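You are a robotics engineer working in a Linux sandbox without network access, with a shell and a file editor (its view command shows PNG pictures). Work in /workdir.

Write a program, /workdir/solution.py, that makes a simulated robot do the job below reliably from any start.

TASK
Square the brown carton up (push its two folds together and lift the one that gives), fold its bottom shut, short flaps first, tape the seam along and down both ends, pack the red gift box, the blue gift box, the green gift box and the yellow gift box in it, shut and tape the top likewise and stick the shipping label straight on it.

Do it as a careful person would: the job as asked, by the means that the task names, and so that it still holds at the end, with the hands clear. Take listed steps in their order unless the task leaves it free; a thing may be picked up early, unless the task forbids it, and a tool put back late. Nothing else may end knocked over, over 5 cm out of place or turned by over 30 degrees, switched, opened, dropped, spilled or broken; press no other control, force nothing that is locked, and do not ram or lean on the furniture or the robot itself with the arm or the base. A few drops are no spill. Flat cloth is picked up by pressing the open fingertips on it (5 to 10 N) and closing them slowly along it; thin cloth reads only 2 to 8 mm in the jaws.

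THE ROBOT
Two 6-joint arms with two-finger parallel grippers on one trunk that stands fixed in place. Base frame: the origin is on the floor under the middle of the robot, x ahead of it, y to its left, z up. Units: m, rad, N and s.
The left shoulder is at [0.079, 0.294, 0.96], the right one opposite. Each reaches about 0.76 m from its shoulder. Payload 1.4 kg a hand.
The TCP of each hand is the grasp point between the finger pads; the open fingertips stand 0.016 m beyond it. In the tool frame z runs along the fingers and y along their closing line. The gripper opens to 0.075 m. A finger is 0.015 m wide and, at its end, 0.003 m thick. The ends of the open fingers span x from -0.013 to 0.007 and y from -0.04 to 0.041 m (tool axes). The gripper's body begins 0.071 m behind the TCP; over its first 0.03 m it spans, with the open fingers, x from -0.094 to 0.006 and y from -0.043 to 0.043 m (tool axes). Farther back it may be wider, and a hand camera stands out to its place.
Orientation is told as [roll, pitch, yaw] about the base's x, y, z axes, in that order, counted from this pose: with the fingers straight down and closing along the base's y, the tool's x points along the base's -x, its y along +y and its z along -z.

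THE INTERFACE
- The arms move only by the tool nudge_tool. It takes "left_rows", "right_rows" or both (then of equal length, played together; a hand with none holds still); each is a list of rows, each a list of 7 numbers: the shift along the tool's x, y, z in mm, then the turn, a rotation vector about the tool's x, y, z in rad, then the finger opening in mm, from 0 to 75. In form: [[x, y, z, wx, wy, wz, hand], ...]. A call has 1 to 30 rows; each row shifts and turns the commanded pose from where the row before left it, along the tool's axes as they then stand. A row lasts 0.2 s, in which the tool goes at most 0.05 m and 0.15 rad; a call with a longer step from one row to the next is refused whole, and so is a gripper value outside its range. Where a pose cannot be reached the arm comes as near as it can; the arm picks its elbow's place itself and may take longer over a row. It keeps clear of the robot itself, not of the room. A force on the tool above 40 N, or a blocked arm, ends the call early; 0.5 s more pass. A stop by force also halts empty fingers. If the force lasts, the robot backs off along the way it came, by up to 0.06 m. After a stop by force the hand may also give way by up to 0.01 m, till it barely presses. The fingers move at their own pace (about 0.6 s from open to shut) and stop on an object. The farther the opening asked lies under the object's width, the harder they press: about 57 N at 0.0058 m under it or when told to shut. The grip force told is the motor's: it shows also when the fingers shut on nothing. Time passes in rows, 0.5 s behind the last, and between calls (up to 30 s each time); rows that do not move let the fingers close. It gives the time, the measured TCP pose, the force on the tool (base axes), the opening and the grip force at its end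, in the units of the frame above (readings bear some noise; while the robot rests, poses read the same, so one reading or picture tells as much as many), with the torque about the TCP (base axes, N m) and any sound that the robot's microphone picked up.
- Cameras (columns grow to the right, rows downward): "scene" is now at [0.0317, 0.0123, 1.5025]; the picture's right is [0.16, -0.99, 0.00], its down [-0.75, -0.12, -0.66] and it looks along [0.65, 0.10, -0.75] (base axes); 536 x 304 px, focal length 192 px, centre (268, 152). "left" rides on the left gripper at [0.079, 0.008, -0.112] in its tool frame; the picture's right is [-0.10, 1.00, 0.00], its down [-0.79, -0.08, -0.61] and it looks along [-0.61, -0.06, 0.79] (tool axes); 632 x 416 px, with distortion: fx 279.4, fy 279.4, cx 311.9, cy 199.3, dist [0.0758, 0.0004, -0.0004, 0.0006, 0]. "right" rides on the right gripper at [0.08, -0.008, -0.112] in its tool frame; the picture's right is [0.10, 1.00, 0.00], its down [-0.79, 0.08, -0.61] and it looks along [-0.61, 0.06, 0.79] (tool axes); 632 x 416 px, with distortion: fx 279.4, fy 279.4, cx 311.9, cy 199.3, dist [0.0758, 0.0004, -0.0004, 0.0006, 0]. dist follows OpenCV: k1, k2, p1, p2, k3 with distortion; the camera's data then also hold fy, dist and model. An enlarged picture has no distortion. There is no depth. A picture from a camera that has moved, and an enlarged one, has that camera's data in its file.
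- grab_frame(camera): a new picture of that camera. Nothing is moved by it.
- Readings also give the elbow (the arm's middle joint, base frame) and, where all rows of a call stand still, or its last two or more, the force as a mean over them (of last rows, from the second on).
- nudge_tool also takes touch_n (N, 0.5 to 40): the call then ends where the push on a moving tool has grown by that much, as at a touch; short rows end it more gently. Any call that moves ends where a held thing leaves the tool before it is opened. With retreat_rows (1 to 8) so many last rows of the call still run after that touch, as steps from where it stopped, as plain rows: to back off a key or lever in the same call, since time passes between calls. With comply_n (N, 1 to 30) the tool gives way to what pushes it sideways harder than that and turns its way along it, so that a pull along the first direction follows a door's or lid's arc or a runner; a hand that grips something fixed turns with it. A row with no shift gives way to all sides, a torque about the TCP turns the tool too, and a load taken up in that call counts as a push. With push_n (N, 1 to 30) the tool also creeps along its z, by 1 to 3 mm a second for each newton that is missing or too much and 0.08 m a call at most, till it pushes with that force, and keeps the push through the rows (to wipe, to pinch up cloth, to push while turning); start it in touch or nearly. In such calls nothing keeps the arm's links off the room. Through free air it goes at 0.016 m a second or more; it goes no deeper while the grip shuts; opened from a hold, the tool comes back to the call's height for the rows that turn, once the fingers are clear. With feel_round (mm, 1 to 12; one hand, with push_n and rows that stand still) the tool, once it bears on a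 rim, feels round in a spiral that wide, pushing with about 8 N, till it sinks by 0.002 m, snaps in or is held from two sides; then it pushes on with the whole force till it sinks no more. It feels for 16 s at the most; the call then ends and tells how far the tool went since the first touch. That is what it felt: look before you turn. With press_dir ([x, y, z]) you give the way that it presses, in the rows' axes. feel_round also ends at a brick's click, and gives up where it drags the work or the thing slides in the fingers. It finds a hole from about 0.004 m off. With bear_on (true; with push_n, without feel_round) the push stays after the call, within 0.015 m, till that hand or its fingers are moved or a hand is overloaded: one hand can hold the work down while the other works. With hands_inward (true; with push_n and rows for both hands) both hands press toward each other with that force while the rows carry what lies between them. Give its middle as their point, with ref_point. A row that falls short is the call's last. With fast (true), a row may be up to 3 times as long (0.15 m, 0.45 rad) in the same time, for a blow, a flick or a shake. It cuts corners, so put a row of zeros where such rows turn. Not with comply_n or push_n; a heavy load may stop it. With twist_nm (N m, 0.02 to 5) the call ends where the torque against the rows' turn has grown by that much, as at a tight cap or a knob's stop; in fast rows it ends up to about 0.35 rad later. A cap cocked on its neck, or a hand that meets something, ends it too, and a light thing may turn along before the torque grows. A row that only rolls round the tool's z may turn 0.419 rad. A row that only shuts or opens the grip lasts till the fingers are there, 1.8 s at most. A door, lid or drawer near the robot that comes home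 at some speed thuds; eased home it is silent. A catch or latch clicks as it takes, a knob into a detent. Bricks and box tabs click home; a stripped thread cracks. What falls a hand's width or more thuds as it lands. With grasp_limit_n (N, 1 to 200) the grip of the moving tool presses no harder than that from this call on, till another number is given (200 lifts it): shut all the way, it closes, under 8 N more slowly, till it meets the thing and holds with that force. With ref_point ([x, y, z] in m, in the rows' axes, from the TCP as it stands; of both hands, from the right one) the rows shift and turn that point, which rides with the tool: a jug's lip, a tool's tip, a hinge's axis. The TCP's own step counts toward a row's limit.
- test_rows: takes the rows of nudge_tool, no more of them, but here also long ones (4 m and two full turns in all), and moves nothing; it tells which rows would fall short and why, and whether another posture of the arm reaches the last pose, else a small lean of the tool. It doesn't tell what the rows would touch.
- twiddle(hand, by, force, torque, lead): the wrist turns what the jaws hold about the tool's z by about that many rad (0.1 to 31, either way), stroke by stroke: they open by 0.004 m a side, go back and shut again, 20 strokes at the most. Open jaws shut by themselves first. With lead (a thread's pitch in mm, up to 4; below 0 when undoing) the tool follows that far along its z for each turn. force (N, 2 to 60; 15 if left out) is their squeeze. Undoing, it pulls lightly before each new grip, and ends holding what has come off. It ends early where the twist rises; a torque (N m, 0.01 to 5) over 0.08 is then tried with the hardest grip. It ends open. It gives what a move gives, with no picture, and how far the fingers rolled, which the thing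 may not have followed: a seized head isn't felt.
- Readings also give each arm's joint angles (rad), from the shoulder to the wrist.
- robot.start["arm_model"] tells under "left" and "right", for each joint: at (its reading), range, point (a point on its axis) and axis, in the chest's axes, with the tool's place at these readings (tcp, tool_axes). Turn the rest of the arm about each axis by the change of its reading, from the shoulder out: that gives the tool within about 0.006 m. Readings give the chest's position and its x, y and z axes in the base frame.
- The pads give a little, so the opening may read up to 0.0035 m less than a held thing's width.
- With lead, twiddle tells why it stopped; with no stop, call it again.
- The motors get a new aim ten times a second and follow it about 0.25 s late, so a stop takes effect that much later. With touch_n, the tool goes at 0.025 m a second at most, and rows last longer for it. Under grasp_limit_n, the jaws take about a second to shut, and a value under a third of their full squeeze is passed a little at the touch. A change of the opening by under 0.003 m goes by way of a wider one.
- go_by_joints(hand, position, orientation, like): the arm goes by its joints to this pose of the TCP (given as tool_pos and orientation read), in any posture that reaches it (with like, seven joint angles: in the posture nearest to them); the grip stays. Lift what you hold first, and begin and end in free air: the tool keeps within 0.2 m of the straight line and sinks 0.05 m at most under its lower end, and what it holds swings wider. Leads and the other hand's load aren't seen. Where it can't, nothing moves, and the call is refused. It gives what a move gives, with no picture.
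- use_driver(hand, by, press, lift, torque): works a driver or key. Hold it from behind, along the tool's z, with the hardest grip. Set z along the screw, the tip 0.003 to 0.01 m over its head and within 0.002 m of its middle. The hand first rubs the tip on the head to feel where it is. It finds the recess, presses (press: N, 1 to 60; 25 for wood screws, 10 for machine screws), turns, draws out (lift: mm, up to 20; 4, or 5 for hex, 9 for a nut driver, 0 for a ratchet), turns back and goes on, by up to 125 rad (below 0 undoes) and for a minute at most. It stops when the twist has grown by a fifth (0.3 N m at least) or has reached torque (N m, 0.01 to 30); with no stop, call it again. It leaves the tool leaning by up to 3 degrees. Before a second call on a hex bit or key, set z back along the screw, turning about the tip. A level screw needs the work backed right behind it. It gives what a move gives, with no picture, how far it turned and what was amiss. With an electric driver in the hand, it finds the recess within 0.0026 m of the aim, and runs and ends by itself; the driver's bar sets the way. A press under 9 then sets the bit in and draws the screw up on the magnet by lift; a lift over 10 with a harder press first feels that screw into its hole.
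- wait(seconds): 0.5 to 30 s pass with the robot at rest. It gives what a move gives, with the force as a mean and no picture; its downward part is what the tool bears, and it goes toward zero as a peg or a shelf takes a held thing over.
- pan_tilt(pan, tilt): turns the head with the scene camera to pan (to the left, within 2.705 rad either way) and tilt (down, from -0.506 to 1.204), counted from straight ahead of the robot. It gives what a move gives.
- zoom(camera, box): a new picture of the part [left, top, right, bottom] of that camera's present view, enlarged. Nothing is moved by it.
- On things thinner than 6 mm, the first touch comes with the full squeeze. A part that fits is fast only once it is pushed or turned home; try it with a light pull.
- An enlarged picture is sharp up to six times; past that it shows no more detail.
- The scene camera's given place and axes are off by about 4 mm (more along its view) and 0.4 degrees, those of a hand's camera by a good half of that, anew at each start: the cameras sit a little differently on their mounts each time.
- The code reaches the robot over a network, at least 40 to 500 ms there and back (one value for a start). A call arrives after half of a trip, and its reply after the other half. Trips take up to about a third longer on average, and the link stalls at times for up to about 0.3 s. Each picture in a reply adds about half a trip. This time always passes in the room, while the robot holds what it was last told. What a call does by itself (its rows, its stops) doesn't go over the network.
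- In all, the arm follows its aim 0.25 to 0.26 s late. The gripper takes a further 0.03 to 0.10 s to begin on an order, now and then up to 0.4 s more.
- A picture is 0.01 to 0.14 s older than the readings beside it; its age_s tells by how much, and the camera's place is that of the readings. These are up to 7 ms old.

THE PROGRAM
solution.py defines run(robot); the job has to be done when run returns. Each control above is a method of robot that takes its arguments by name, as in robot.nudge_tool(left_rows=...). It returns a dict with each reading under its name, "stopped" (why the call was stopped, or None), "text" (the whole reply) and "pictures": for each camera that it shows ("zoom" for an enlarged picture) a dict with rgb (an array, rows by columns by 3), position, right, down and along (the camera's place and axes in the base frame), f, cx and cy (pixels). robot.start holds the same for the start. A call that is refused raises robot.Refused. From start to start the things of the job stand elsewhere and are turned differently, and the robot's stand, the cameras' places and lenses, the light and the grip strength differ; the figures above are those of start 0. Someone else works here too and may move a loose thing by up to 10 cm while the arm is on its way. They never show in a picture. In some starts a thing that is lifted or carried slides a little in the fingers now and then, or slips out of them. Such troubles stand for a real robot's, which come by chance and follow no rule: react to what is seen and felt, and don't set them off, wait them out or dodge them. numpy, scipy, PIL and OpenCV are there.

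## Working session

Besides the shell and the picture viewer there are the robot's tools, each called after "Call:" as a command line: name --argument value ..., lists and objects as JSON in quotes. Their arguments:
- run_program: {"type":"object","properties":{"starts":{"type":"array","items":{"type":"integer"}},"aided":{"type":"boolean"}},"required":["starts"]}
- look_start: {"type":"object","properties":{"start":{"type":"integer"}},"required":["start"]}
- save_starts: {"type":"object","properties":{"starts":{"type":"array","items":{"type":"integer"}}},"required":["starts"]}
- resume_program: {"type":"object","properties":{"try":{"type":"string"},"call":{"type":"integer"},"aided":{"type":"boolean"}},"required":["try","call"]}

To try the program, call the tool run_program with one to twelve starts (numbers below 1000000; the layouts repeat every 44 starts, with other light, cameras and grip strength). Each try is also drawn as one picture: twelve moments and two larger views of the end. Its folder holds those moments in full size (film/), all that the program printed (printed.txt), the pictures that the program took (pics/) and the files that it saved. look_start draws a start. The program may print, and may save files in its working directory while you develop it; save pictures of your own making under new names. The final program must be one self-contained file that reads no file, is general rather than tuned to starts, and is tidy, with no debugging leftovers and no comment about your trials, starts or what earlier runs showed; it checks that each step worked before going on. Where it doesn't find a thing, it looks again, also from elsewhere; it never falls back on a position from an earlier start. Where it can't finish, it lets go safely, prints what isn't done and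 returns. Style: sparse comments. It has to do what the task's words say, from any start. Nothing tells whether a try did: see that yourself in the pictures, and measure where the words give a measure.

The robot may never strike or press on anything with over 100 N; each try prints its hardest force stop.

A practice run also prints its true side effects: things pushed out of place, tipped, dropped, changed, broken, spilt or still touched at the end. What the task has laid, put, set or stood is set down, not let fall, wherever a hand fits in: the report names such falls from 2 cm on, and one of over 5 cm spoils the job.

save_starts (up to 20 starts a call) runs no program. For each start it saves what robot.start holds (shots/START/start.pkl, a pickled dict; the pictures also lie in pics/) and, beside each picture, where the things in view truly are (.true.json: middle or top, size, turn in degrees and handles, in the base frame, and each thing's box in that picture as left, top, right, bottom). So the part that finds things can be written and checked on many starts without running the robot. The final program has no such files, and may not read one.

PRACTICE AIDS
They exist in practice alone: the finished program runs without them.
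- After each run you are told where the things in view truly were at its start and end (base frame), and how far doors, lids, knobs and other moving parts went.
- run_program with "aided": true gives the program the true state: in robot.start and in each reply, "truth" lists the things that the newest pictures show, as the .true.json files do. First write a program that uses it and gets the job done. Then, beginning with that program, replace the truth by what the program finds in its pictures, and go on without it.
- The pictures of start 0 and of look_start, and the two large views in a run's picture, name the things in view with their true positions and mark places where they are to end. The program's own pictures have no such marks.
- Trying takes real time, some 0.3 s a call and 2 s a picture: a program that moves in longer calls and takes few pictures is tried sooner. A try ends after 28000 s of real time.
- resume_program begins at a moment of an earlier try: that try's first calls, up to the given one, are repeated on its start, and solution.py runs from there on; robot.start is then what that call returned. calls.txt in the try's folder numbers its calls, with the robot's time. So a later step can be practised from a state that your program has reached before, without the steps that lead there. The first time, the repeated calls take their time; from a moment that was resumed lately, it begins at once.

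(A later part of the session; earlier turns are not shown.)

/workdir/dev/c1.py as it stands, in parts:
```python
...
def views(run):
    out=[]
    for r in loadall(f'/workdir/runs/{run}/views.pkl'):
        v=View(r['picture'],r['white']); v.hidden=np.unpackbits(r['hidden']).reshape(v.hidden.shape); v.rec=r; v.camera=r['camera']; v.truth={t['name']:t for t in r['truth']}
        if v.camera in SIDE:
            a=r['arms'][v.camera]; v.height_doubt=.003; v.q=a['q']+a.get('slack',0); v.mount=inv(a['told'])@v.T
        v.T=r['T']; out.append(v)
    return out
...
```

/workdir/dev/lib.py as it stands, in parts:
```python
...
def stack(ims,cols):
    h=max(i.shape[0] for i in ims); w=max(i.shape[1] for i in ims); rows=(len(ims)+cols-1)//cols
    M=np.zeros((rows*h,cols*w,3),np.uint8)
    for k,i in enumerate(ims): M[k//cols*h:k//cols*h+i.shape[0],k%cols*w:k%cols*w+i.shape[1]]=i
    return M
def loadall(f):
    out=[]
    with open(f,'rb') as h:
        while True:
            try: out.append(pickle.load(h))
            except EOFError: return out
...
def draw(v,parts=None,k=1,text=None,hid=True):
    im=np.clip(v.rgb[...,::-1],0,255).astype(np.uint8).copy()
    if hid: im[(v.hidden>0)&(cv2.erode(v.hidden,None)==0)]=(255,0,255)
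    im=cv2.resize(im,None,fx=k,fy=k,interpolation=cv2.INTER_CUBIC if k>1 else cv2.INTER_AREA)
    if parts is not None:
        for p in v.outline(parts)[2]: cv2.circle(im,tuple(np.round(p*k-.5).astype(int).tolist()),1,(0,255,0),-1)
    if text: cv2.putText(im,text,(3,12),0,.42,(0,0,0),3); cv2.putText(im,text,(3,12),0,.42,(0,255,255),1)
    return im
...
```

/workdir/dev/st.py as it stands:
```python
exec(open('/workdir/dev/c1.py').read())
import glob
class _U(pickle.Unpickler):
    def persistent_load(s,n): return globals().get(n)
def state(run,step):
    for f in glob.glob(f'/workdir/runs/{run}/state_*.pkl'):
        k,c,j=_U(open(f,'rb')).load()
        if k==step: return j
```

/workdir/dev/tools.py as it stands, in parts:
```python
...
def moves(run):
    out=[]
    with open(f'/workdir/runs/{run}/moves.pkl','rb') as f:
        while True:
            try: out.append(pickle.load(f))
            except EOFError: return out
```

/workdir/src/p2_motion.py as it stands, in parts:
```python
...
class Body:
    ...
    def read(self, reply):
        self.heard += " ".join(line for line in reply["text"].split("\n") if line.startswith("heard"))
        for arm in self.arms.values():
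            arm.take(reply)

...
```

```bash
cd /workdir; cat > dev/c26.py <<'E'
exec(open('/workdir/dev/st.py').read())
V=views('064_start33')
ims=[cv2.resize(draw(v,text=f"{v.rec['call']} {v.rec['by']}"),(536,330)) for v in V if v.rec['call'] in (65,66,69,83,85,87)]
cv2.imwrite('/tmp/a.png',stack(ims,3))
E
rm -f /tmp/a.png; python3 dev/c26.py; cat src/p3_vision.py; sed -n 70,230p src/p4_eyes.py
```

```text
# ---------------------------------------------------------------- vision

TINTS = {"card": (29, 14, 0.2), "tape": (31, 11, 0.55), "red": (-4, 16, 0.3), "yellow": (53, 11, 0.3),
         "green": (138, 40, 0.22), "blue": (221, 20, 0.33)}


def white_of(rgb):
    pixels = rgb[::4, ::4].reshape(-1, 3).astype(float)
    pixels = pixels[(pixels.min(1) > 0.68 * pixels.max(1)) & (pixels.max(1) < 250) & (pixels.mean(1) > 60)]
    return np.median(pixels / pixels.mean(1, keepdims=True), 0) if len(pixels) > 50 else np.ones(3)


def sample(image, px):
    return map_coordinates(image, [px[..., 1] - 0.5, px[..., 0] - 0.5], order=1, mode="nearest", output=float)


def fill(image, px, value=1):
    hull = cv2.convexHull(np.clip(px, -3000, 3000).astype(np.float32))
    cv2.fillConvexPoly(image, np.round((hull - 0.5) * 8).astype(np.int32), value, shift=3)


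def patches(mask):
    found = cv2.findContours(mask, cv2.RETR_EXTERNAL, cv2.CHAIN_APPROX_NONE)[0]
    return [contour for contour in sorted(found, key=cv2.contourArea, reverse=True) if len(contour) > 11]


class View:
    """A picture without distortion or colour cast, with its camera and the pixels that the arms hide."""

    def __init__(self, picture, white):
        R = Rotation.from_matrix(np.column_stack([picture[k] for k in ("right", "down", "along")])).as_matrix()
        self.T = pose(picture["position"], R)
        self.focal, self.centre = vec(picture["f"], picture.get("fy", picture["f"])), vec(picture["cx"], picture["cy"])
        self.rgb = (picture["rgb"] / white).astype(np.float32)
        self.hidden, self.height_doubt = self.blank(), 1e-5
        if "dist" in picture:
            K = np.array([[self.focal[0], 0, self.centre[0]], [0, self.focal[1], self.centre[1]], [0, 0, 1]])
            grid = cv2.initUndistortRectifyMap(K, vec(*picture["dist"]), None, K, self.rgb.shape[1::-1], cv2.CV_32FC1)
            self.rgb = cv2.remap(self.rgb, *grid, cv2.INTER_LINEAR, borderMode=cv2.BORDER_REPLICATE)
            self.hidden = cv2.remap(self.hidden, *grid, cv2.INTER_NEAREST, borderValue=1)
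        self.rgb = cv2.GaussianBlur(self.rgb, (0, 0), 0.6)

    def blank(self):
        return np.zeros(self.rgb.shape[:2], np.uint8)

    def project(self, points):
        p = apply(inv(self.T), points)
        return p[..., :2] / np.maximum(p[..., 2:], 0.01) * self.focal + self.centre

    def on_level(self, px, z):
        xy = (np.asarray(px, float) - self.centre) / self.focal
        ray = np.concatenate([xy, np.ones_like(xy[..., :1])], -1) @ self.T[:3, :3].T
        return self.T[:3, 3] + ray * (z - self.T[2, 3]) / np.minimum(ray[..., 2:], -0.01)

    def shows(self, px):
        return (px > 8).all(-1) & (px < vec(*self.rgb.shape[1::-1]) - 8).all(-1) & (sample(self.hidden, px) == 0)

    def hide(self, spheres):
        for p, radius, px in zip(apply(inv(self.T), spheres[:, :3]), spheres[:, 3], self.project(spheres[:, :3])):
            if p[2] > 0.04:
                cv2.circle(self.hidden, (int(px[0]), int(px[1])), int(self.focal[0] * (radius + 0.004) / p[2]), 1, -1)

    def tint(self, name):
        *manner, colour = name.split()
        hue, saturation, value = cv2.split(cv2.cvtColor(self.rgb, cv2.COLOR_RGB2HSV))
        if colour == "paper":
            mask = (saturation < 0.2) & (value > np.percentile(value, (50, 99.7)).mean())
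        else:
            middle, spread, least = TINTS[colour]
            saturation *= 1 + 0.8 * ("faint" in manner)
            mask = (abs(wrap(hue - middle)) < spread) & (saturation > least) & (saturation * value > (22 if colour == "blue" else 12))
        if "lit" in manner and mask.any():
            mask &= value > 0.62 * np.median(value[mask])
        mask = mask.astype(np.uint8)
        if "whole" in manner:
            for contour in patches(cv2.dilate(mask, None, iterations=3)):
                cv2.fillConvexPoly(mask, cv2.convexHull(contour), 1)
            mask = cv2.erode(mask, None, iterations=3)
        return mask

    def blobs(self, name, z, least=1):
        """The patches of a colour, largest first, each as its outline on the level z."""
        mask = cv2.morphologyEx(self.tint(name), cv2.MORPH_OPEN, cv2.getStructuringElement(cv2.MORPH_ELLIPSE, (least, least)))
        return [self.on_level(contour[:, 0] + 0.5, z) for contour in patches(mask)]

    def cover(self, parts):
        image = self.blank()
        for part in parts:
            fill(image, self.project(part))
        return image

    def outline(self, parts):
        """Visible points on the outline of convex parts, as weights of their corners, with outward normals."""
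        corners = np.concatenate(parts)
        px, weights, normals, first = self.project(corners), [], [], 0
        for part in parts:
            ring = first + cv2.convexHull(px[first:first + len(part)].astype(np.float32), returnPoints=False)[:, 0]
            first += len(part)
            for i, j in zip(ring, np.roll(ring, -1)):
                n = min(int(norm(px[j] - px[i]) / 6 + 0.4), 60)
                for t in (np.arange(n) + 0.5) / max(n, 1):
                    weights.append(np.bincount([i, j], [1 - t, t], len(corners)))
                    normals.append(unit(px[j] - px[i])[::-1] * [1, -1])
        weights, normals = np.reshape(weights, (-1, len(corners))), np.reshape(normals, (-1, 2))
        at = self.project(weights @ corners)
        cover = self.cover(parts)
        keep = self.shows(at) & (sample(cover, at + 2 * normals) + sample(cover, at + 6 * normals) < 0.5)
        return weights[keep], normals[keep], at[keep]

    def match(self, parts, mask, reach):
        """Pairs outline points with the nearest place where the colour ends."""
        weights, normals, at = self.outline(parts)
        steps = np.arange(-reach - 3, reach + 3.1, 0.25)
        lines = at[:, None] + normals[:, None] * steps[:, None]
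        inside = sample(mask, lines)
        colour = np.stack([sample(self.rgb[..., k], lines) for k in range(3)], -1)
        change = norm(colour[:, 9:-15] - colour[:, 15:-9], axis=-1) * (inside[:, :-24] - inside[:, 24:] > 0.5)
        change *= self.shows(lines[:, 24:]) * (1 - 0.3 * (steps[12:-12] / (reach + 6)) ** 2)
        found = change.max(1) > 6
        return weights[found], normals[found], (at + normals * steps[12 + change.argmax(1), None])[found], len(at)


def fit(targets, shape, spread, reaches=(14, 7, 3)):
    """Fits x so that, for each (view, colour) of targets, the convex parts in shape(x) end where that colour does.

    Gives x and the share of the outlines that agrees."""
    x, masks = np.zeros(len(spread)), [view.tint(name) for view, name in targets]

    def misses(x):
        return np.concatenate([np.sum((view.project(w @ np.concatenate(parts)) - to) * n, 1)
                               for (view, _), parts, (w, n, to, _) in zip(targets, shape(x), pairs)])

    def cost(x):
        off = misses(x) / scale
        return np.r_[np.sign(off) * np.sqrt(np.log1p(off * off)) * 0.4, x / spread]

    for reach in reaches:
        scale = reach / 3
        pairs = [view.match(parts, mask, reach) for (view, _), parts, mask in zip(targets, shape(x), masks)]
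        x = least_squares(cost, x, x_scale=spread, max_nfev=12).x
    return x, np.sum(abs(misses(x)) < 2) / max(sum(p[3] for p in pairs), 20)


def fit_on_table(view, model, T, reaches=(14, 7, 3)):
    """Slides and turns a model, given as convex parts by colour, from the pose T onto its picture."""
    moved = lambda x: shifted(slid(T, x), x[3] * Z)
    x, share = fit([(view, name) for name in model], lambda x: placed(model, moved(x)), vec(0.03, 0.03, 15, view.height_doubt), reaches)
    return moved(x), share


def placed(model, T):
    return [[apply(T, part) for part in parts] for parts in model.values()]


def rectangle(points, z):
    """Pose (x along the longer side) and size of the least rectangle round level points."""
    (x, y), (a, b), yaw = cv2.minAreaRect(points[:, :2].astype(np.float32))
    return level(x, y, z, wrap(yaw + 90 * (a < b), 180)), vec(max(a, b), min(a, b))


# ---------------------------------------------------------------- shapes

BOARD, FLAP = 0.0035, 0.0755
HALF = vec(0.11, 0.075)
HINGE = (0.042, 0.0455)
GIFT = vec(0.08, 0.056, 0.032)
GIFT_BLOCK = block(-GIFT / 2, GIFT / 2)
COLOURS = ("red", "blue", "green", "yellow")
LABEL = block((-0.057, -0.038, 0), (0.057, 0.038, 0))
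LABEL_HEIGHT, PINCH = TABLE + 0.075, vec(-0.042, 0, 0)
FEEDER = block((-0.057, -0.06, -0.075), (0.085, 0.06, 0))
GUN_HEIGHT = TABLE + 0.029
ROLL, ROLLER, GRASP = vec(0.037, 0.0085, 0.024), vec(0.1415, -0.0505, 0), vec(-0.04, -0.018, 0)
ROLLER_RADIUS = 0.0125
HANDLE = block((-0.151, -0.0285, -0.0135), (-0.023, -0.0075, 0.0135))
GUN = {"red": [HANDLE], "card": [drum(*ROLL[:2], 0.054, -ROLL[2], ROLL[2])]}
TAPE_RUN = np.array([[x, y, z] for x, y in ((0.085, 0.005), (0.133, -0.059), (0.15, -0.045)) for z in (-ROLL[2], ROLL[2])])
GUN_WITH_TAPE = {**GUN, "tape": GUN["card"] + [drum(*ROLLER[:2], ROLLER_RADIUS, -ROLL[2], ROLL[2]), TAPE_RUN]}
GUN_BLOCKS = np.array([HANDLE, block((-0.03, -0.046, -0.029), (0.091, 0.063, 0.029)), block((0.09, -0.063, -0.029), (0.155, -0.02, 0.029))])
FLAT_BLOCK = block((-0.122, -0.185, 0), (0.122, 0.185, 0.03))
OPEN, SPRUNG, SHUT = vec(0, 0, 0, 0), vec(89, 52, 89, 52), vec(90, 90, 90, 90)


def carton_parts(upper=OPEN, lower=OPEN, corner=90):
    """Four walls, four upper and four lower flaps, each in the order +x, +y, -x, -y. The seam runs along x."""
    slant = HALF[1] * vec(cos(corner), sin(corner), 0)
    walls, flaps = [], {1: [], -1: []}
    for k, (middle, along) in enumerate(((HALF[0] * X, slant), (slant, -X), (-HALF[0] * X, -slant), (-slant, X))):
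        frame, half, hinge = pose(middle, axes(Z, along)) @ pose(-BOARD / 2 * Y), HALF[1 - k % 2], HINGE[k % 2]
        walls.append(apply(frame, block((-half, -BOARD / 2, -hinge), (half, BOARD / 2, hinge))))
        for end, angles in ((1, upper), (-1, lower)):
            flap = block((0.003 - half, -BOARD / 2, 0), (half - 0.003, BOARD / 2, end * FLAP))
            flaps[end].append(apply(frame @ pose(end * hinge * Z, rot(X, -end * angles[k])), flap))
    return np.array(walls + flaps[1] + flaps[-1])


def lying(angle):
    """The pose of the carton, opened by this angle, in the frame of the flat one."""
    return pose([0, 0.072 - HALF[1] * cos(angle), BOARD + HALF[1] * sin(angle)], axes(-X, Y))


def sheet(half, y0, z0, y1, z1):
    return np.array([[x, y, z] for x in (-half, half) for y, z in ((y0, z0), (y1, z1))]) / 1000


# The upper faces of the flat carton, from the table under its middle; its slots lie toward +y.
FLAT = np.array([sheet(121.5, -182, 12.3, 32, 12.3), sheet(45.5, -185, 12.3, 35, 12.3), sheet(118, 32, 12.3, 182, 7),
                 sheet(42, 35, 12.3, 185, 7), sheet(121.5, 32, 3.5, 182, 3.5)])

                fits += [fit_on_table(view, {name: [GIFT_BLOCK]}, slid(T, (0, 0, a)), (reach, reach, reach / 2, 3)) for a in (0, 45, 90, 135)]
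    return best(fits, 0.55)


def gun_in(view):
    fits, red = [], [rectangle(blob, GUN_HEIGHT) for blob in view.blobs("red", GUN_HEIGHT + ROLL[2])[:8]]
    for (hub, size), (handle, length) in itertools.permutations(red, 2):
        d = (hub - handle)[:3, 3]
        if 0.06 < size[1] <= size[0] < 0.09 and length[0] > 0.09 and 0.1 < norm(d) < 0.18:
            T = level(*hub[:3, 3], deg(np.arctan2(d[1], d[0])) - 8) @ pose(-ROLL * [1, 1, 0])
            fits.append(fit_on_table(view, GUN, T))
    return best(fits, 0.35)


def held_gun_in(view, T, model, angles, depths, reaches):
    """The gun near the pose T. It may have slid between the pads or turned about them."""
    def tried(angle, depth):
        moved = lambda x: T @ pose(GRASP - depth * Z, rot(Y, angle)) @ small(x) @ pose(-GRASP)
        x, share = fit([(view, name) for name in model], lambda x: placed(model, moved(x)), vec(0.004, 0.001, 0.003, 0.01, 0.04, 0.007), reaches)
        return moved(x), share - 0.002 * abs(angle) - 2 * depth

    seen = best([tried(angle, depth) for angle in angles for depth in depths], 0.2)
    return T if seen is None else seen


def label_in(view, z=LABEL_HEIGHT):
    def barcode(T):
        return sample(view.rgb[..., 1], view.project(apply(T, grid((-0.044, -0.028), (-0.022, 0.022))))).mean()

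    fits = []
    for blob in view.blobs("paper", z)[:10]:
        T, size = rectangle(blob, z)
        if norm(size - [0.114, 0.076]) < 0.03:
            fits.append(fit_on_table(view, {"whole paper": [LABEL]}, min(T, slid(T, (0, 0, 180)), key=barcode), (7, 3)))
    return best(fits, 0.6)


def held_label_in(view, T):
    """The label as it droops from the fingers: the pose near T that it would have if it stood out level."""
    def moved(x):
        return T @ pose(PINCH) @ level(*x[:2], 0, x[2]) @ pose(-PINCH)

    def tried(droop):
        def shape(x):
            slopes = 22 + x[3] + (droop + x[4]) * vec(0, 0, 0.6, 0.9, 1)
            spine = PINCH + np.cumsum(vec(-0.015, 0.0285, 0.0285, 0.0285, 0.0285)[:, None] * np.column_stack([cos(slopes), 0 * slopes, -sin(slopes)]), 0)
            return [[apply(moved(x), [p + y * Y for p in spine[k:k + 2] for y in (-0.038, 0.038)]) for k in range(4)]]

        x, share = fit([(view, "whole paper")], shape, vec(0.008, 0.012, 10, 5, 10), (40, 24, 12, 5, 3))
        return moved(x), share

    return best(map(tried, (0, 20, 40)), 0.4)


def leaflet_in(view, known):
    """The leaflet as a list of at most one block. Its drawings are the only brown that belongs to no known thing."""
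    drawings = [blob for blob in view.blobs("card", TABLE, 3) if 0.5 < blob[:, 0].min() < 1.2 and abs(blob[:, 1].mean()) < 0.5
                and room(blob.mean(0)[None], known) > 0.05]
    if len(drawings) < 2:
        return []
    x, y, _ = np.concatenate(drawings).T
    return [apply(pose([x.min() - 0.035, y.mean(), TABLE], rot(Y, 25)), block((0, -0.26, 0), (0.05, 0.26, 0.3)))]


def table_edges_in(view, things):
    """The x of the table's front edge and the y of its left one, from the long straight steps of light beyond the things on it."""
    def steps(xs, ys, axis):
        points = np.stack(np.broadcast_arrays(*np.meshgrid(xs, ys, indexing="ij"), TABLE), -1).swapaxes(0, axis)
        light = np.log(5 + sample(view.rgb.mean(2), view.project(points)))
        change = np.pad(np.median(light[4:] - light[:-4], axis=1), 2)
        return change - median_filter(change, 17)

    xs, ys, depth = np.arange(things[:, 0].min() - 0.01, 0.15, -0.003), np.arange(0.42, 0.76, 0.003), np.linspace(0.38, 0.72, 80)
    ahead = abs(steps(xs, np.linspace(-0.55, 0.45, 150), 0))
    sides = steps(depth, ys - TABLE_WIDTH, 1) + 3 * abs(steps(depth, ys, 1))
    return xs[np.argmax(ahead >= min(0.6 * ahead.max(), 0.08))], max(ys[sides.argmax()], things[:, 1].max() + 0.08)


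def camera_mount(side):
    s = SIDE[side]
    return pose([0.0795, 0.008 * s, -0.112], axes(vec(-0.61, -0.06 * s, 0.79), vec(-0.1 * s, 1, 0)))


def viewpoints(arm, middle, other_arm, count=9):
    """Postures, as unlike each other as may be, in which a hand's camera looks at a point of the table."""
    s, mount, pool = SIDE[arm.side], camera_mount(arm.side), []
    for yaw, lean, pitch, far in itertools.product((-30, 0, 45, 90, 120), (0, 20, 40), (0, 20, 40), (0.26, 0.32, 0.38, 0.44)):
        T = pose(middle, rot(X, -s * lean) @ rot(Y, -pitch) @ rot(Z, -s * yaw) @ DOWN) @ pose(-apply(mount, far * unit([0, -0.25, 1])))
        if arm.margin(T) > 0.12 and (T @ mount)[2, 3] > TABLE + 0.5 * far:
            spheres = arm_balls(arm.side, T, 75)
            x, y, z, r = spheres.T
            if min(z - r) > TABLE + 0.1 and max(x + r) < 0.6 and max(s * y + r) < 0.45 and min(x[:40]) > 0.13 and gap(spheres, other_arm) > 0.06:
                pool.append((arm.joints(T) * [2, 2, 1.5, 1, 1, 0.7], T))
    chosen = pool[:1]
    while len(chosen) < min(count, len(pool)):
        chosen.append(max(pool, key=lambda a: min(norm(a[0] - b[0]) for b in chosen)))
    return [T for _, T in sorted(chosen, key=lambda a: -a[0][5])]


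class Eyes:
    def __init__(self, robot, body):
        self.robot, self.body = robot, body
        self.white = {name: white_of(picture["rgb"]) for name, picture in robot.start["pictures"].items()}
        self.error = {name: np.eye(4) for name in self.white}
        self.scene = None

    def view(self, picture, camera):
        view = View(picture, self.white[camera])
        if camera in SIDE:
            arm = self.body.arms[camera]
            view.q, view.mount = arm.q + arm.slack, inv(arm.told) @ view.T
            view.T, view.height_doubt = arm.at @ view.mount, 0.003
        view.T = view.T @ self.error[camera]
        for side, arm in self.body.arms.items():
            view.hide(arm_balls(side, arm.at, arm.width))
        return view

    def look(self, camera="scene"):
        return self.view(self.robot.grab_frame(camera=camera)["pictures"][camera], camera)

    def face(self, pan=0.0, tilt=1.0):
        self.robot.pan_tilt(pan=pan, tilt=tilt)
        self.scene = self.look()

    def zoom(self, points, border=0.05):
        size = vec(*self.scene.rgb.shape[1::-1])
        px = self.scene.project(np.reshape(points, (-1, 1, 3)) + block((-border, -border, 0), (border, border, 0)))
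        low, high = px.min((0, 1)), px.max((0, 1))
        half = size / 2 * np.clip(np.max((high - low) / size), 1 / 6, 1)
        middle = np.clip((low + high) / 2, half, size - half)
        reply = self.robot.zoom(camera="scene", box=[*(middle - half).tolist(), *(middle + half).tolist()])
        return self.view(reply["pictures"]["zoom"], "scene")

    def calibrate_head(self, view, flat):
        """The flat carton's known size tells how the head camera really sits. Gives the carton's pose."""
        spread = vec(0.004, 0.004, 0.008, 0.007, 0.007, 0.007, 0.03, 0.03, 5)
        shape = lambda x: [apply(view.T @ inv(view.T @ small(x)) @ slid(flat, x[6:]), FLAT)]
        x, _ = fit([(view, "lit card")], shape, spread, (5, 3))
        self.error["scene"] = self.error["scene"] @ small(x)
        return slid(flat, x[6:])

    def calibrate_arm(self, arm, views, flat):
        """Finds an arm's joint zeros, base and camera mount from its own pictures of the flat carton."""
        shoulder = pose(SHOULDER[arm.side])
        base = lambda x: shoulder @ small(x[6:]) @ inv(shoulder)
        camera = lambda view, x: base(x) @ fk(arm.side, view.q + x[:6]) @ view.mount @ small(x[12:])
        spread = np.repeat([0.015, 0.04, 0.008, 0.015, 0.0015, 0.003], 3)
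        x, share = fit([(view, "lit card") for view in views],
                       lambda x: [apply(view.T @ inv(camera(view, x)) @ flat, FLAT) for view in views], spread, (40, 30, 16, 8, 4, 3))
        if share > 0.6:
            arm.offset, arm.base, self.error[arm.side] = x[:6], base(x), small(x[12:])
            arm.goal = arm.at
        return share > 0.6
```

View /tmp/a.png

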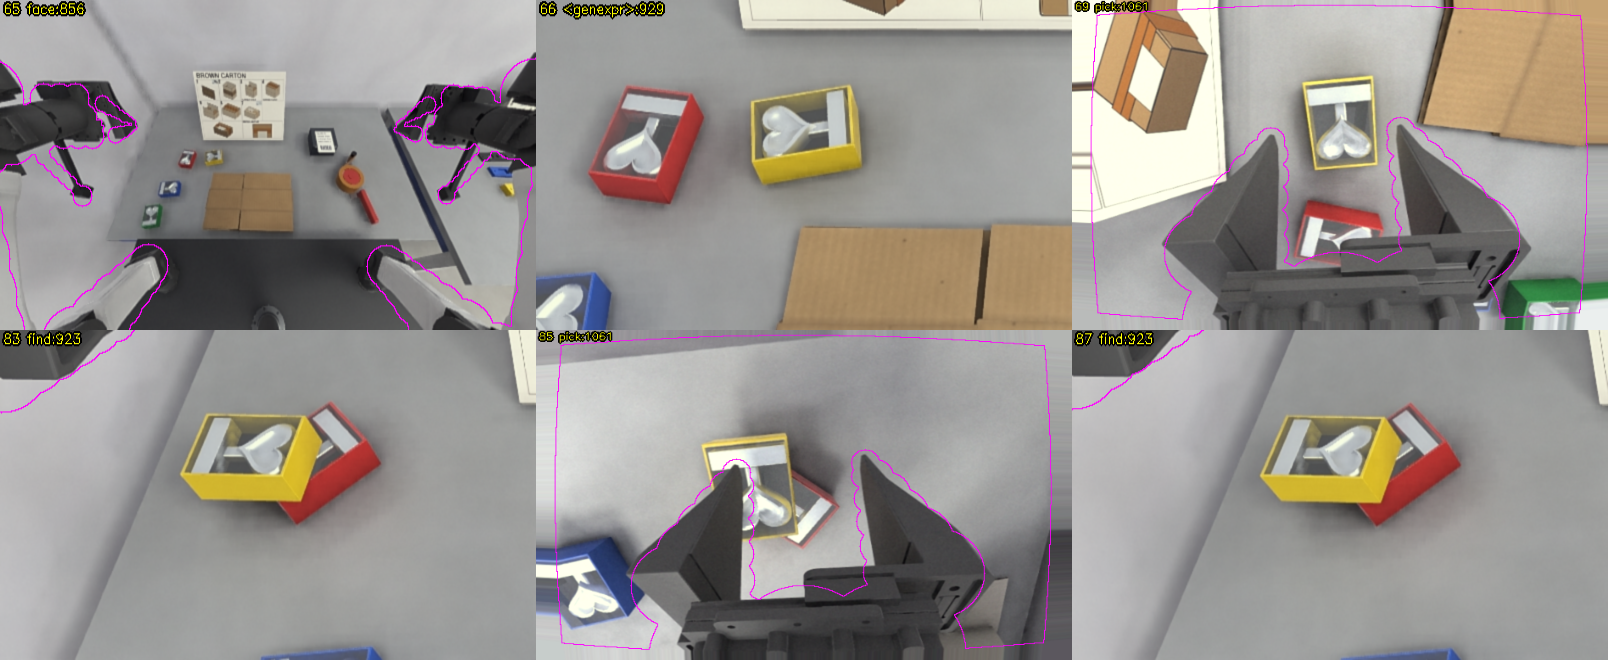

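```bash
cd /workdir; sed -n '/== 11 /,/== 15 /p' runs/064_start33/notes.txt | grep -v "park\|box True\|stow" | awk '/pick:1060/{c++; if(c>2 && c<16) skip=1; else skip=0} !skip' | cut -c1-110 | head -70; for n in 34 35 36 37; do echo $n; grep -n -B2 -A1 "leaves\|left the\|thud" runs/064_start$n/notes.txt | cut -c1-150 | head -14; done; sed -n '/class Body/,$p' src/p2_motion.py
```

```text
== 11 pack the red gift box @427 1019s
   found red gift box (579 495 756) 137
 #430 pick:1060 l(576 546 817) e(-6 1 -12) F(-2 0 2) w75 
   found yellow gift box (582 546 756) 91
 #433 pick:1067 l(580 554 796) e(-2 8 7) F(-5 -0 1) w75 
 #434 pick:1068 l(580 554 795) e(-2 8 6) F(1 1 2) w75 
 #435 pick:1068 l(578 555 791) e(-4 9 2) F(-2 1 3) w75 
 #436 pick:1069 l(576 560 787) e(-6 14 28) F(-6 -1 7) w75 
 #437 pick:1074 l(576 560 786) e(-6 14 27) F(-4 0 5) w75 
 #438 pick:1075 l(585 551 818) e(3 5 4) F(-0 0 -2) w75 
FAILED pack the red gift box Trouble('the yellow gift box is not to be seen') <lambda>:1876 pack:1179 clear_gi
 #455 withdraw:1894 l(355 363 1163) e(2 0 -6) F(-1 -2 -4) w75 
 #456 withdraw:1894 r(337 -360 1172) e(-1 -1 2) F(0 1 -2) w59 
   found red gift box (597 469 756) 132
 #460 pick:1060 l(583 546 818) e(1 0 -11) F(-4 -1 0) w75 
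FAILED pack the red gift box Trouble('the yellow gift box is not to be seen') <lambda>:1876 pack:1179 clear_gi
 #478 withdraw:1894 l(355 363 1162) e(3 -0 -6) F(-0 -1 -3) w75 
 #479 withdraw:1894 r(335 -361 1177) e(-1 -1 2) F(0 1 -1) w74 
   found red gift box (597 469 756) 133
34
52- #88 pick:1069 l(494 139 755) e(-3 -0 -2) F(-2 0 1) w75 
53- #89 pick:1072 l(493 139 755) e(-3 -0 -2) F(-1 0 -1) w56 
54:   > stopped in row 4 (left hand): the held thing left the tool; the commanded pose is now the measured one
55- #92 pick:1075 l(497 137 812) e(0 -0 0) F(-1 -0 -0) w0 
--
182- #230 take_gun:1547 r(461 -538 754) e(1 1 1) F(2 -2 -0) w60 
183- #231 take_gun:1548 r(461 -538 754) e(1 1 1) F(2 -1 -0) w22 
184:   > stopped in row 9 (right hand): the held thing left the tool; the commanded pose is now the measured one
185- #234 take_gun:1552 r(651 -608 906) e(3 -2 5) F(0 -1 -1) w0 
35
321- #386 pick:1069 l(487 493 757) e(-3 -2 -1) F(-1 0 0) w75 
322- #387 pick:1072 l(487 493 756) e(-3 -2 -1) F(-2 0 -0) w56 
323:   > stopped in row 4 (left hand): the held thing left the tool; the commanded pose is now the measured one
324- #390 pick:1075 l(491 495 808) e(0 0 0) F(-0 -0 2) w1 
36
282- #341 pick:1072 l(517 516 751) e(-9 -4 -7) F(-0 -1 -1) w56 
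283- #342 pick:1075 l(520 517 806) e(-6 -2 -5) F(0 0 -2) w56 
284:   > stopped in row 13 (left hand): the held thing left the tool; the commanded pose is now the measured one
285- #345 stow:1149 l(487 401 976) e(-1 -0 -0) F(-2 0 -2) w0 
37
276- #336 pick:1072 l(375 471 758) e(0 -1 -1) F(-0 0 -0) w56 
277- #337 pick:1075 l(375 471 806) e(-0 -1 -5) F(0 -0 -3) w56 
278:   > stopped in row 7 (left hand): the held thing left the tool; the commanded pose is now the measured one
279- #340 stow:1149 l(384 476 938) e(4 2 1) F(-1 -1 -1) w0 
class Body:
    def __init__(self, robot):
        self.robot = robot
        self.arms = both(lambda s: Arm(s, robot.start))
        self.left, self.right = self.arms.values()
        self.heard, self.wall, self.strained = "", 0.48, False

    def read(self, reply):
        self.heard += " ".join(line for line in reply["text"].split("\n") if line.startswith("heard"))
        for arm in self.arms.values():
            arm.take(reply)

    def send(self, rows, **options):
        """Plays rows and tells whether they ran to their end."""
        count = len(next(iter(rows.values())))
        size = int(np.ceil(count / np.ceil(count / 30)))
        for k in range(0, count, size):
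            try:
                reply = self.robot.nudge_tool(**{s + "_rows": r[k:k + size] for s, r in rows.items()}, **options)
            except self.robot.Refused as refusal:
                reply = {**self.robot.wait(seconds=0.5), "stopped": str(refusal)}
            self.read(reply)
            if reply["stopped"] or "out of reach" in reply["text"]:
                self.strained = "blocked" in reply["text"] and all(self.arms[s].push.any() for s in rows)
                measured, short = "is now the measured" in reply["text"], re.search(r"out of reach.*?row (\d+)", reply["text"])
                for s, arm in self.arms.items():
                    guess = arm.told if measured or s not in rows else arm.command_before(rows[s][k + (int(short[1]) if short else 0):])
                    if s in rows:
                        arm.relax()
                    if s in rows or measured:
                        self.command_anew(arm, guess)
                if reply["stopped"] and not self.strained and "left the tool" not in reply["text"]:
                    raise Trouble(f"a move was stopped ({reply['stopped']})")
                return False
        return True

    def command_anew(self, arm, guess):
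        """Rows count from the last command, which a call that is cut short leaves uncertain."""
        orientation = Rotation.from_matrix(arm.command[:3, :3] @ DOWN).as_euler("xyz")
        try:
            self.read(self.robot.go_by_joints(hand=arm.side, position=arm.command[:3, 3].tolist(), orientation=orientation.tolist(), like=arm.angles))
        except self.robot.Refused:
            arm.command = guess

    def move(self, left=None, right=None, speed=0.1, spin=30, jaw=None, push=None, rest=0, exact=False, resume=True, **options):
        """Runs one or both hands through their poses, each pushing (N, base axes) as given for them."""
        paths = as_paths(left, right)
        steps = {s: [self.arms[s].goal] for s in paths}
        pushes = {s: [self.arms[s].push] for s in paths}
        for k in range(max(map(len, paths.values()))):
            legs = {s: (steps[s][-1], p[min(k, len(p) - 1)]) for s, p in paths.items()}
            wanted = {s: np.atleast_2d((push or {}).get(s, np.zeros(3)))[:k + 1][-1] for s in paths}
            seconds = max(max(*np.divide(apart(*legs[s]), (speed, spin)), norm(wanted[s] - pushes[s][-1]) / 18) for s in paths)
            n = max(1, int(np.ceil(seconds / 0.2 - 1e-6)))
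            for s in paths:
                steps[s] += [blend(*legs[s], (i + 1) / n) for i in range(n)]
                pushes[s] += list(np.linspace(pushes[s][-1], wanted[s], n + 1)[1:])
        for s in paths:
            if self.arms[s].margin(*steps[s]) < min(0, self.arms[s].margin(steps[s][0])) - 0.05:
                raise Trouble(f"the {s} hand cannot reach its work")
        rows = {}
        for s in paths:
            arm = self.arms[s]
            if jaw is not None:
                arm.jaw = float(jaw[s] if isinstance(jaw, dict) else jaw)
            rows[s] = [arm.row(T, f) for T, f in zip(steps[s][1:], pushes[s][1:])]
            rows[s] += [arm.row(arm.goal, arm.push) for _ in range(rest + 2 * exact)]
            if exact:
                rows[s].append(arm.row(arm.goal, arm.push, relax=True))
        if not self.send(rows, **options) and resume and not any(arm.weight and arm.width < 5 for arm in self.arms.values()):
            k = np.argmin(sum(np.array([apart(T, self.arms[s].goal) for T in steps[s]]) @ [1, 0.002] for s in paths))
            self.move(**{s: steps[s][k:] for s in paths}, speed=speed, spin=spin, rest=rest, exact=exact, resume=False,
                      push={s: np.multiply(pushes[s][k:], 0.75 if self.strained else 1) for s in paths}, **options)

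    def rub(self, press, left=None, right=None, drag=0.6, tolerance=0.004, **options):
        """Moves hands that press down on something, making up at each pose for what friction has held them back."""
        paths = as_paths(left, right)
        count = len(next(iter(paths.values())))
        lead = {s: (self.arms[s].at - p[0])[2, 3] * Z for s, p in paths.items()}
        pull = {}
        for k in range(count + 2):
            goals = {s: p[min(k, count - 1)] for s, p in paths.items()}
            for s in paths if k < count else ():
                way = (goals[s] - self.arms[s].at)[:3, 3] * [1, 1, 0]
                pull[s] = drag * way / max(norm(way), 0.008)
            self.move(**{s: shifted(goals[s], lead[s]) for s in paths}, push={s: press * (pull[s] - Z) for s in paths}, **options)
            misses = {s: self.arms[s].end - apply(goals[s], self.arms[s].push_at) for s in paths}
            lead = {s: np.r_[np.clip(lead[s][:2] - 0.8 * misses[s][:2], -0.04, 0.04), max(misses[s][2], 0)] for s in paths}
            if k >= count - 1 and max(norm(miss[:2]) for miss in misses.values()) < tolerance:
                return

    def swing(self, left=None, right=None, speed=0.2, **options):
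        """Free travel: the TCP goes straight from pose to pose while the wrist joints turn evenly."""
        paths = as_paths(left, right)
        steps = {s: [self.arms[s].goal] for s in paths}
        for k in range(max(map(len, paths.values()))):
            legs = {s: (steps[s][-1], p[min(k, len(p) - 1)]) for s, p in paths.items()}
            ends = {s: [joints_for(s, T) for T in legs[s]] for s in paths}
            n = 1 + int(max(max(norm(ends[s][1] - ends[s][0]) / 0.13, apart(*legs[s])[0] / speed / 0.18) for s in paths))
            for s, t in itertools.product(paths, np.linspace(0, 1, n + 1)[1:]):
                by_joints = fk(s, ends[s][0] + t * (ends[s][1] - ends[s][0]))
                straight = pose(blend(*legs[s], t)[:3, 3], by_joints[:3, :3])
                spare = min(0.06, self.arms[s].margin(*legs[s]))
                steps[s].append(legs[s][1] if t == 1 else self.arms[s].eased(self.off_wall(s, straight), spare))
        return self.move(**{s: p[1:] for s, p in steps.items()}, speed=speed, spin=41, **options)

    def off_wall(self, side, T):
        return shifted(T, min(0, self.wall - 0.012 - max(hand_balls(side, T, 75) @ [0, 1, 0, 1])) * Y)

    def hop(self, height, left=None, right=None, **options):
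        """Free travel by way of a height."""
        ways = {s: [self.arms[s].eased(raised(T, height)) for T in (self.arms[s].goal, p[0])] + p for s, p in as_paths(left, right).items()}
        return self.swing(**ways, **options)

    def settle(self, side, tolerance=0.002):
        arm, goal = self.arms[side], self.arms[side].goal
        for gain in (0, 0.8):
            if norm(arm.miss) > tolerance:
                arm.lead = np.clip((arm.joints(goal) - arm.q) / 0.003, -1, 1)
                beyond = shifted(goal, -gain * np.clip(arm.miss, -0.007, 0.007))
                self.send({side: [arm.row(beyond, arm.push) for _ in range(3)] + [arm.row(goal, arm.push, relax=True)]})

    def grip(self, side, jaw, **options):
        self.arms[side].jaw = float(jaw)
        self.send({side: [[0.0] * 6 + [float(jaw)]] * 3}, **options)
        return self.arms[side].width

    def open_slowly(self, side, jaws):
        self.arms[side].jaw = float(jaws[-1])
        self.send({side: [[0.0] * 6 + [float(jaw)] for jaw in jaws]})
```

```bash
cd /workdir; sed -n '/== 11 /,/== 15 /p' runs/064_start33/notes.txt | grep -v "park\|box True\|stow" | sed -n '/#479/,$p' | cut -c1-110 | head -40; cat > dev/c27.py <<'E'
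exec(open('/workdir/dev/lib.py').read())
import re
for d in sorted(glob.glob('/workdir/runs/0[3-6]*')):
    try: L=open(d+'/notes.txt').read().split('\n')
    except: continue
    for i,l in enumerate(L):
        if 'left hand): the held thing left' in l:
            c=int(re.search(r'#(\d+)',L[i+1])[1]); M=[m for m in loadall(d+'/moves.pkl') if c<m['call']<c+8]
            T={}
            for m in M:
                for t in m['truth']:
                    if t['name'].endswith('gift box') and not t['name'].startswith('goal'): T.setdefault(t['name'][0],(t['tilt'],round(t['centre'][2],3)))
            print(d[-12:],L[i+1][:40],T)
E
python3 dev/c27.py
```

```text
 #479 withdraw:1894 r(335 -361 1177) e(-1 -1 2) F(0 1 -1) w74 
   found red gift box (597 469 756) 133
 #483 pick:1060 l(592 469 816) e(-4 -0 -13) F(-5 -2 0) w75 
   found red gift box (597 470 756) 133
 #486 pick:1067 l(598 471 788) e(1 1 -1) F(-4 -2 -0) w75 
 #487 pick:1069 l(597 470 758) e(-1 0 -1) F(1 -0 0) w75 
 #488 pick:1072 l(597 470 758) e(-1 0 -1) F(-0 0 -0) w57 
 #489 pick:1075 l(599 471 806) e(2 1 -7) F(1 -0 -3) w57 
 #490 shift:1097 l(540 398 802) e(-10 -2 -10) F(0 1 -0) w57 
 #491 put:1082 l(546 400 758) e(-4 -0 -1) F(-2 1 1) w57 
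 #492 put:1083 l(546 400 757) e(-4 0 -0) F(-1 -0 4) w57 
 #493 put:1084 l(547 400 757) e(-3 0 -2) F(-1 -0 2) w57 
 #494 put:1085 l(547 400 757) e(-3 0 -2) F(0 1 0) w75 
 #495 put:1086 l(552 401 799) e(2 1 -0) F(-0 -0 -3) w75 
   found red gift box (547 399 756) -0
 #498 pick:1060 l(560 524 812) e(-2 -6 -17) F(-4 -2 -1) w75 
 #500 pick:1067 l(567 528 783) e(5 -6 -9) F(-1 -1 -1) w75 
 #501 pick:1068 l(568 529 787) e(5 -5 -5) F(-2 -1 -0) w75 
 #502 pick:1068 l(568 532 791) e(5 -2 -0) F(2 2 -0) w75 
 #503 pick:1069 l(564 531 760) e(1 -3 -2) F(0 0 -0) w75 
 #504 pick:1072 l(564 531 760) e(1 -3 -2) F(4 2 0) w58 
 #505 pick:1075 l(564 531 803) e(1 -3 -8) F(1 1 -3) w58 
   > left hand out of reach, approached as far as the arm can: row 9 (row 9: the arm can't take that pose from
 #507 shift:1097 l(541 520 926) e(-24 -12 -53) F(-1 0 -2) w58 
 #508 shift:1097 l(481 485 803) e(-3 -5 -8) F(-1 -1 -0) w58 
 #509 put:1082 l(481 485 759) e(-3 -5 -0) F(1 -0 5) w58 
 #510 put:1083 l(480 485 757) e(-4 -5 0) F(1 -0 7) w58 
 #511 put:1084 l(480 484 757) e(-4 -5 -2) F(-1 -2 3) w58 
 #512 put:1085 l(480 485 757) e(-4 -5 -2) F(0 0 1) w74 
 #513 put:1086 l(484 487 797) e(0 -3 -2) F(-0 -0 -1) w74 
   found yellow gift box (477 500 756) -61
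 #516 pick:1060 l(529 401 820) e(-6 2 -9) F(0 1 1) w74 
 #518 pick:1067 l(526 401 786) e(-4 -1 -5) F(-1 0 -0) w74 
 #519 pick:1068 l(527 400 787) e(-3 -2 -4) F(0 -1 0) w74 
 #520 pick:1068 l(530 400 791) e(0 -1 -0) F(2 1 0) w74 
 #521 pick:1069 l(527 400 759) e(-3 -2 -3) F(-1 -0 0) w74 
 #522 pick:1072 l(527 400 758) e(-3 -2 -4) F(-0 0 0) w56 
 #523 pick:1075 l(526 400 804) e(-4 -2 -7) F(-0 -1 -2) w56 
== 12 pack the blue gift box @533 1204s
   found blue gift box (378 432 756) -85
/035_start13  #101 187s shift:942 l(509 78 788) e(0 0 {'r': (0, 0.756), 'b': (0, 0.756), 'g': (0, 0.756), 'y': (0, 0.756)}
/047_start13  #74 park:828 l(395 225 809) e(0 0 0) F( {'r': (0, 0.756), 'b': (0, 0.756), 'g': (0, 0.756), 'y': (0, 0.756)}
/047_start16  #88 pick:969 l(345 307 809) e(0 0 0) F( {'r': (0, 0.756), 'b': (0, 0.756), 'g': (0, 0.756), 'y': (0, 0.756)}
/047_start18  #89 shift:990 l(514 132 819) e(0 0 0) F {'r': (0, 0.756), 'b': (0, 0.756), 'g': (0, 0.756), 'y': (0, 0.756)}
/051_start18  #76 pick:1025 l(399 252 807) e(0 0 0) F {'r': (0, 0.756), 'b': (0, 0.756), 'g': (0, 0.756), 'y': (0, 0.756)}
s/051_start8  #91 pick:1025 l(628 248 817) e(0 -0 0)  {'r': (0, 0.756), 'b': (0, 0.756), 'g': (0, 0.756), 'y': (0, 0.756)}
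/052_start16  #89 pick:1033 l(347 307 810) e(0 0 0) F {'r': (0, 0.756), 'b': (0, 0.756), 'g': (0, 0.756), 'y': (0, 0.756)}
s/055_start1  #76 shift:1069 l(358 279 807) e(1 -1 -0 {'r': (0, 0.756), 'b': (0, 0.756), 'g': (0, 0.756), 'y': (0, 0.756)}
s/055_start1  #380 pick:1048 l(360 462 807) e(0 0 0)  {'r': (0, 0.763), 'b': (0, 0.763), 'g': (0, 0.756), 'y': (0, 0.756)}
/059_start21  #81 pick:1072 l(690 230 819) e(0 -0 1)  {'r': (0, 0.756), 'b': (0, 0.756), 'g': (0, 0.756), 'y': (0, 0.756)}
/059_start22  #311 stow:1145 l(342 271 934) e(3 -0 1) {'r': (0, 0.756), 'b': (0, 0.756), 'g': (0, 0.756), 'y': (0, 0.756)}
/059_start23  #365 pick:1072 l(523 308 811) e(0 -0 0) {'r': (0, 0.756), 'b': (0, 0.756), 'g': (0, 0.756), 'y': (0, 0.756)}
/059_start24  #136 pick:1072 l(529 324 808) e(0 0 0)  {'r': (0, 0.756), 'b': (0, 0.756), 'g': (0, 0.756), 'y': (0, 0.756)}
/059_start28  #378 pick:1072 l(369 461 806) e(0 0 0)  {'r': (0, 0.763), 'b': (0, 0.763), 'g': (4, 0.763), 'y': (0, 0.756)}
/059_start55  #122 pick:1072 l(514 308 808) e(0 -0 0) {'r': (0, 0.756), 'b': (0, 0.756), 'g': (0, 0.756), 'y': (0, 0.756)}
/061_start21  #379 pick:1075 l(413 279 807) e(0 -0 0) {'r': (0, 0.763), 'b': (0, 0.763), 'g': (0, 0.756), 'y': (0, 0.756)}
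/061_start21  #413 pick:1075 l(407 383 808) e(0 0 0)  {'r': (0, 0.763), 'b': (0, 0.763), 'g': (4, 0.763), 'y': (0, 0.756)}
s/062_start0  #77 shift:1096 l(433 240 813) e(0 0 0)  {'r': (0, 0.756), 'b': (0, 0.756), 'g': (0, 0.756), 'y': (0, 0.756)}
s/062_start1  #74 pick:1074 l(357 192 808) e(0 -0 0)  {'r': (0, 0.756), 'b': (0, 0.756), 'g': (0, 0.756), 'y': (0, 0.756)}
s/062_start1  #86 pick:1074 l(364 189 809) e(0 -0 0)  {'r': (0, 0.756), 'b': (0, 0.756), 'g': (0, 0.756), 'y': (0, 0.756)}
s/062_start1  #100 shift:1096 l(365 191 810) e(-0 -0  {'r': (0, 0.756), 'b': (0, 0.756), 'g': (0, 0.756), 'y': (0, 0.756)}
/062_start18  #108 shift:1096 l(647 101 820) e(-3 1 - {'r': (0, 0.756), 'b': (0, 0.756), 'g': (0, 0.756), 'y': (0, 0.756)}
s/062_start5  #75 pick:1074 l(603 226 812) e(0 -0 0)  {'r': (0, 0.756), 'b': (0, 0.756), 'g': (0, 0.756), 'y': (0, 0.756)}
s/062_start5  #104 pick:1074 l(498 182 810) e(0 -0 0) {'r': (0, 0.756), 'b': (0, 0.756), 'g': (0, 0.756), 'y': (0, 0.756)}
/063_start21  #76 pick:1074 l(700 316 819) e(0 -0 0)  {'r': (0, 0.756), 'b': (0, 0.756), 'g': (0, 0.756), 'y': (0, 0.756)}
/063_start45  #75 shift:1096 l(356 328 808) e(0 -0 0) {'r': (0, 0.756), 'b': (0, 0.756), 'g': (23, 0.773), 'y': (0, 0.756)}
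/063_start47  #76 pick:1074 l(567 181 812) e(0 0 1) F {'r': (0, 0.756), 'b': (0, 0.756), 'g': (0, 0.756), 'y': (0, 0.756)}
/064_start34  #92 pick:1075 l(497 137 812) e(0 -0 0)  {}
/064_start35  #390 pick:1075 l(491 495 808) e(0 0 0)  {}
/064_start36  #345 stow:1149 l(487 401 976) e(-1 -0 - {}
/064_start37  #340 stow:1149 l(384 476 938) e(4 2 1)  {}
```

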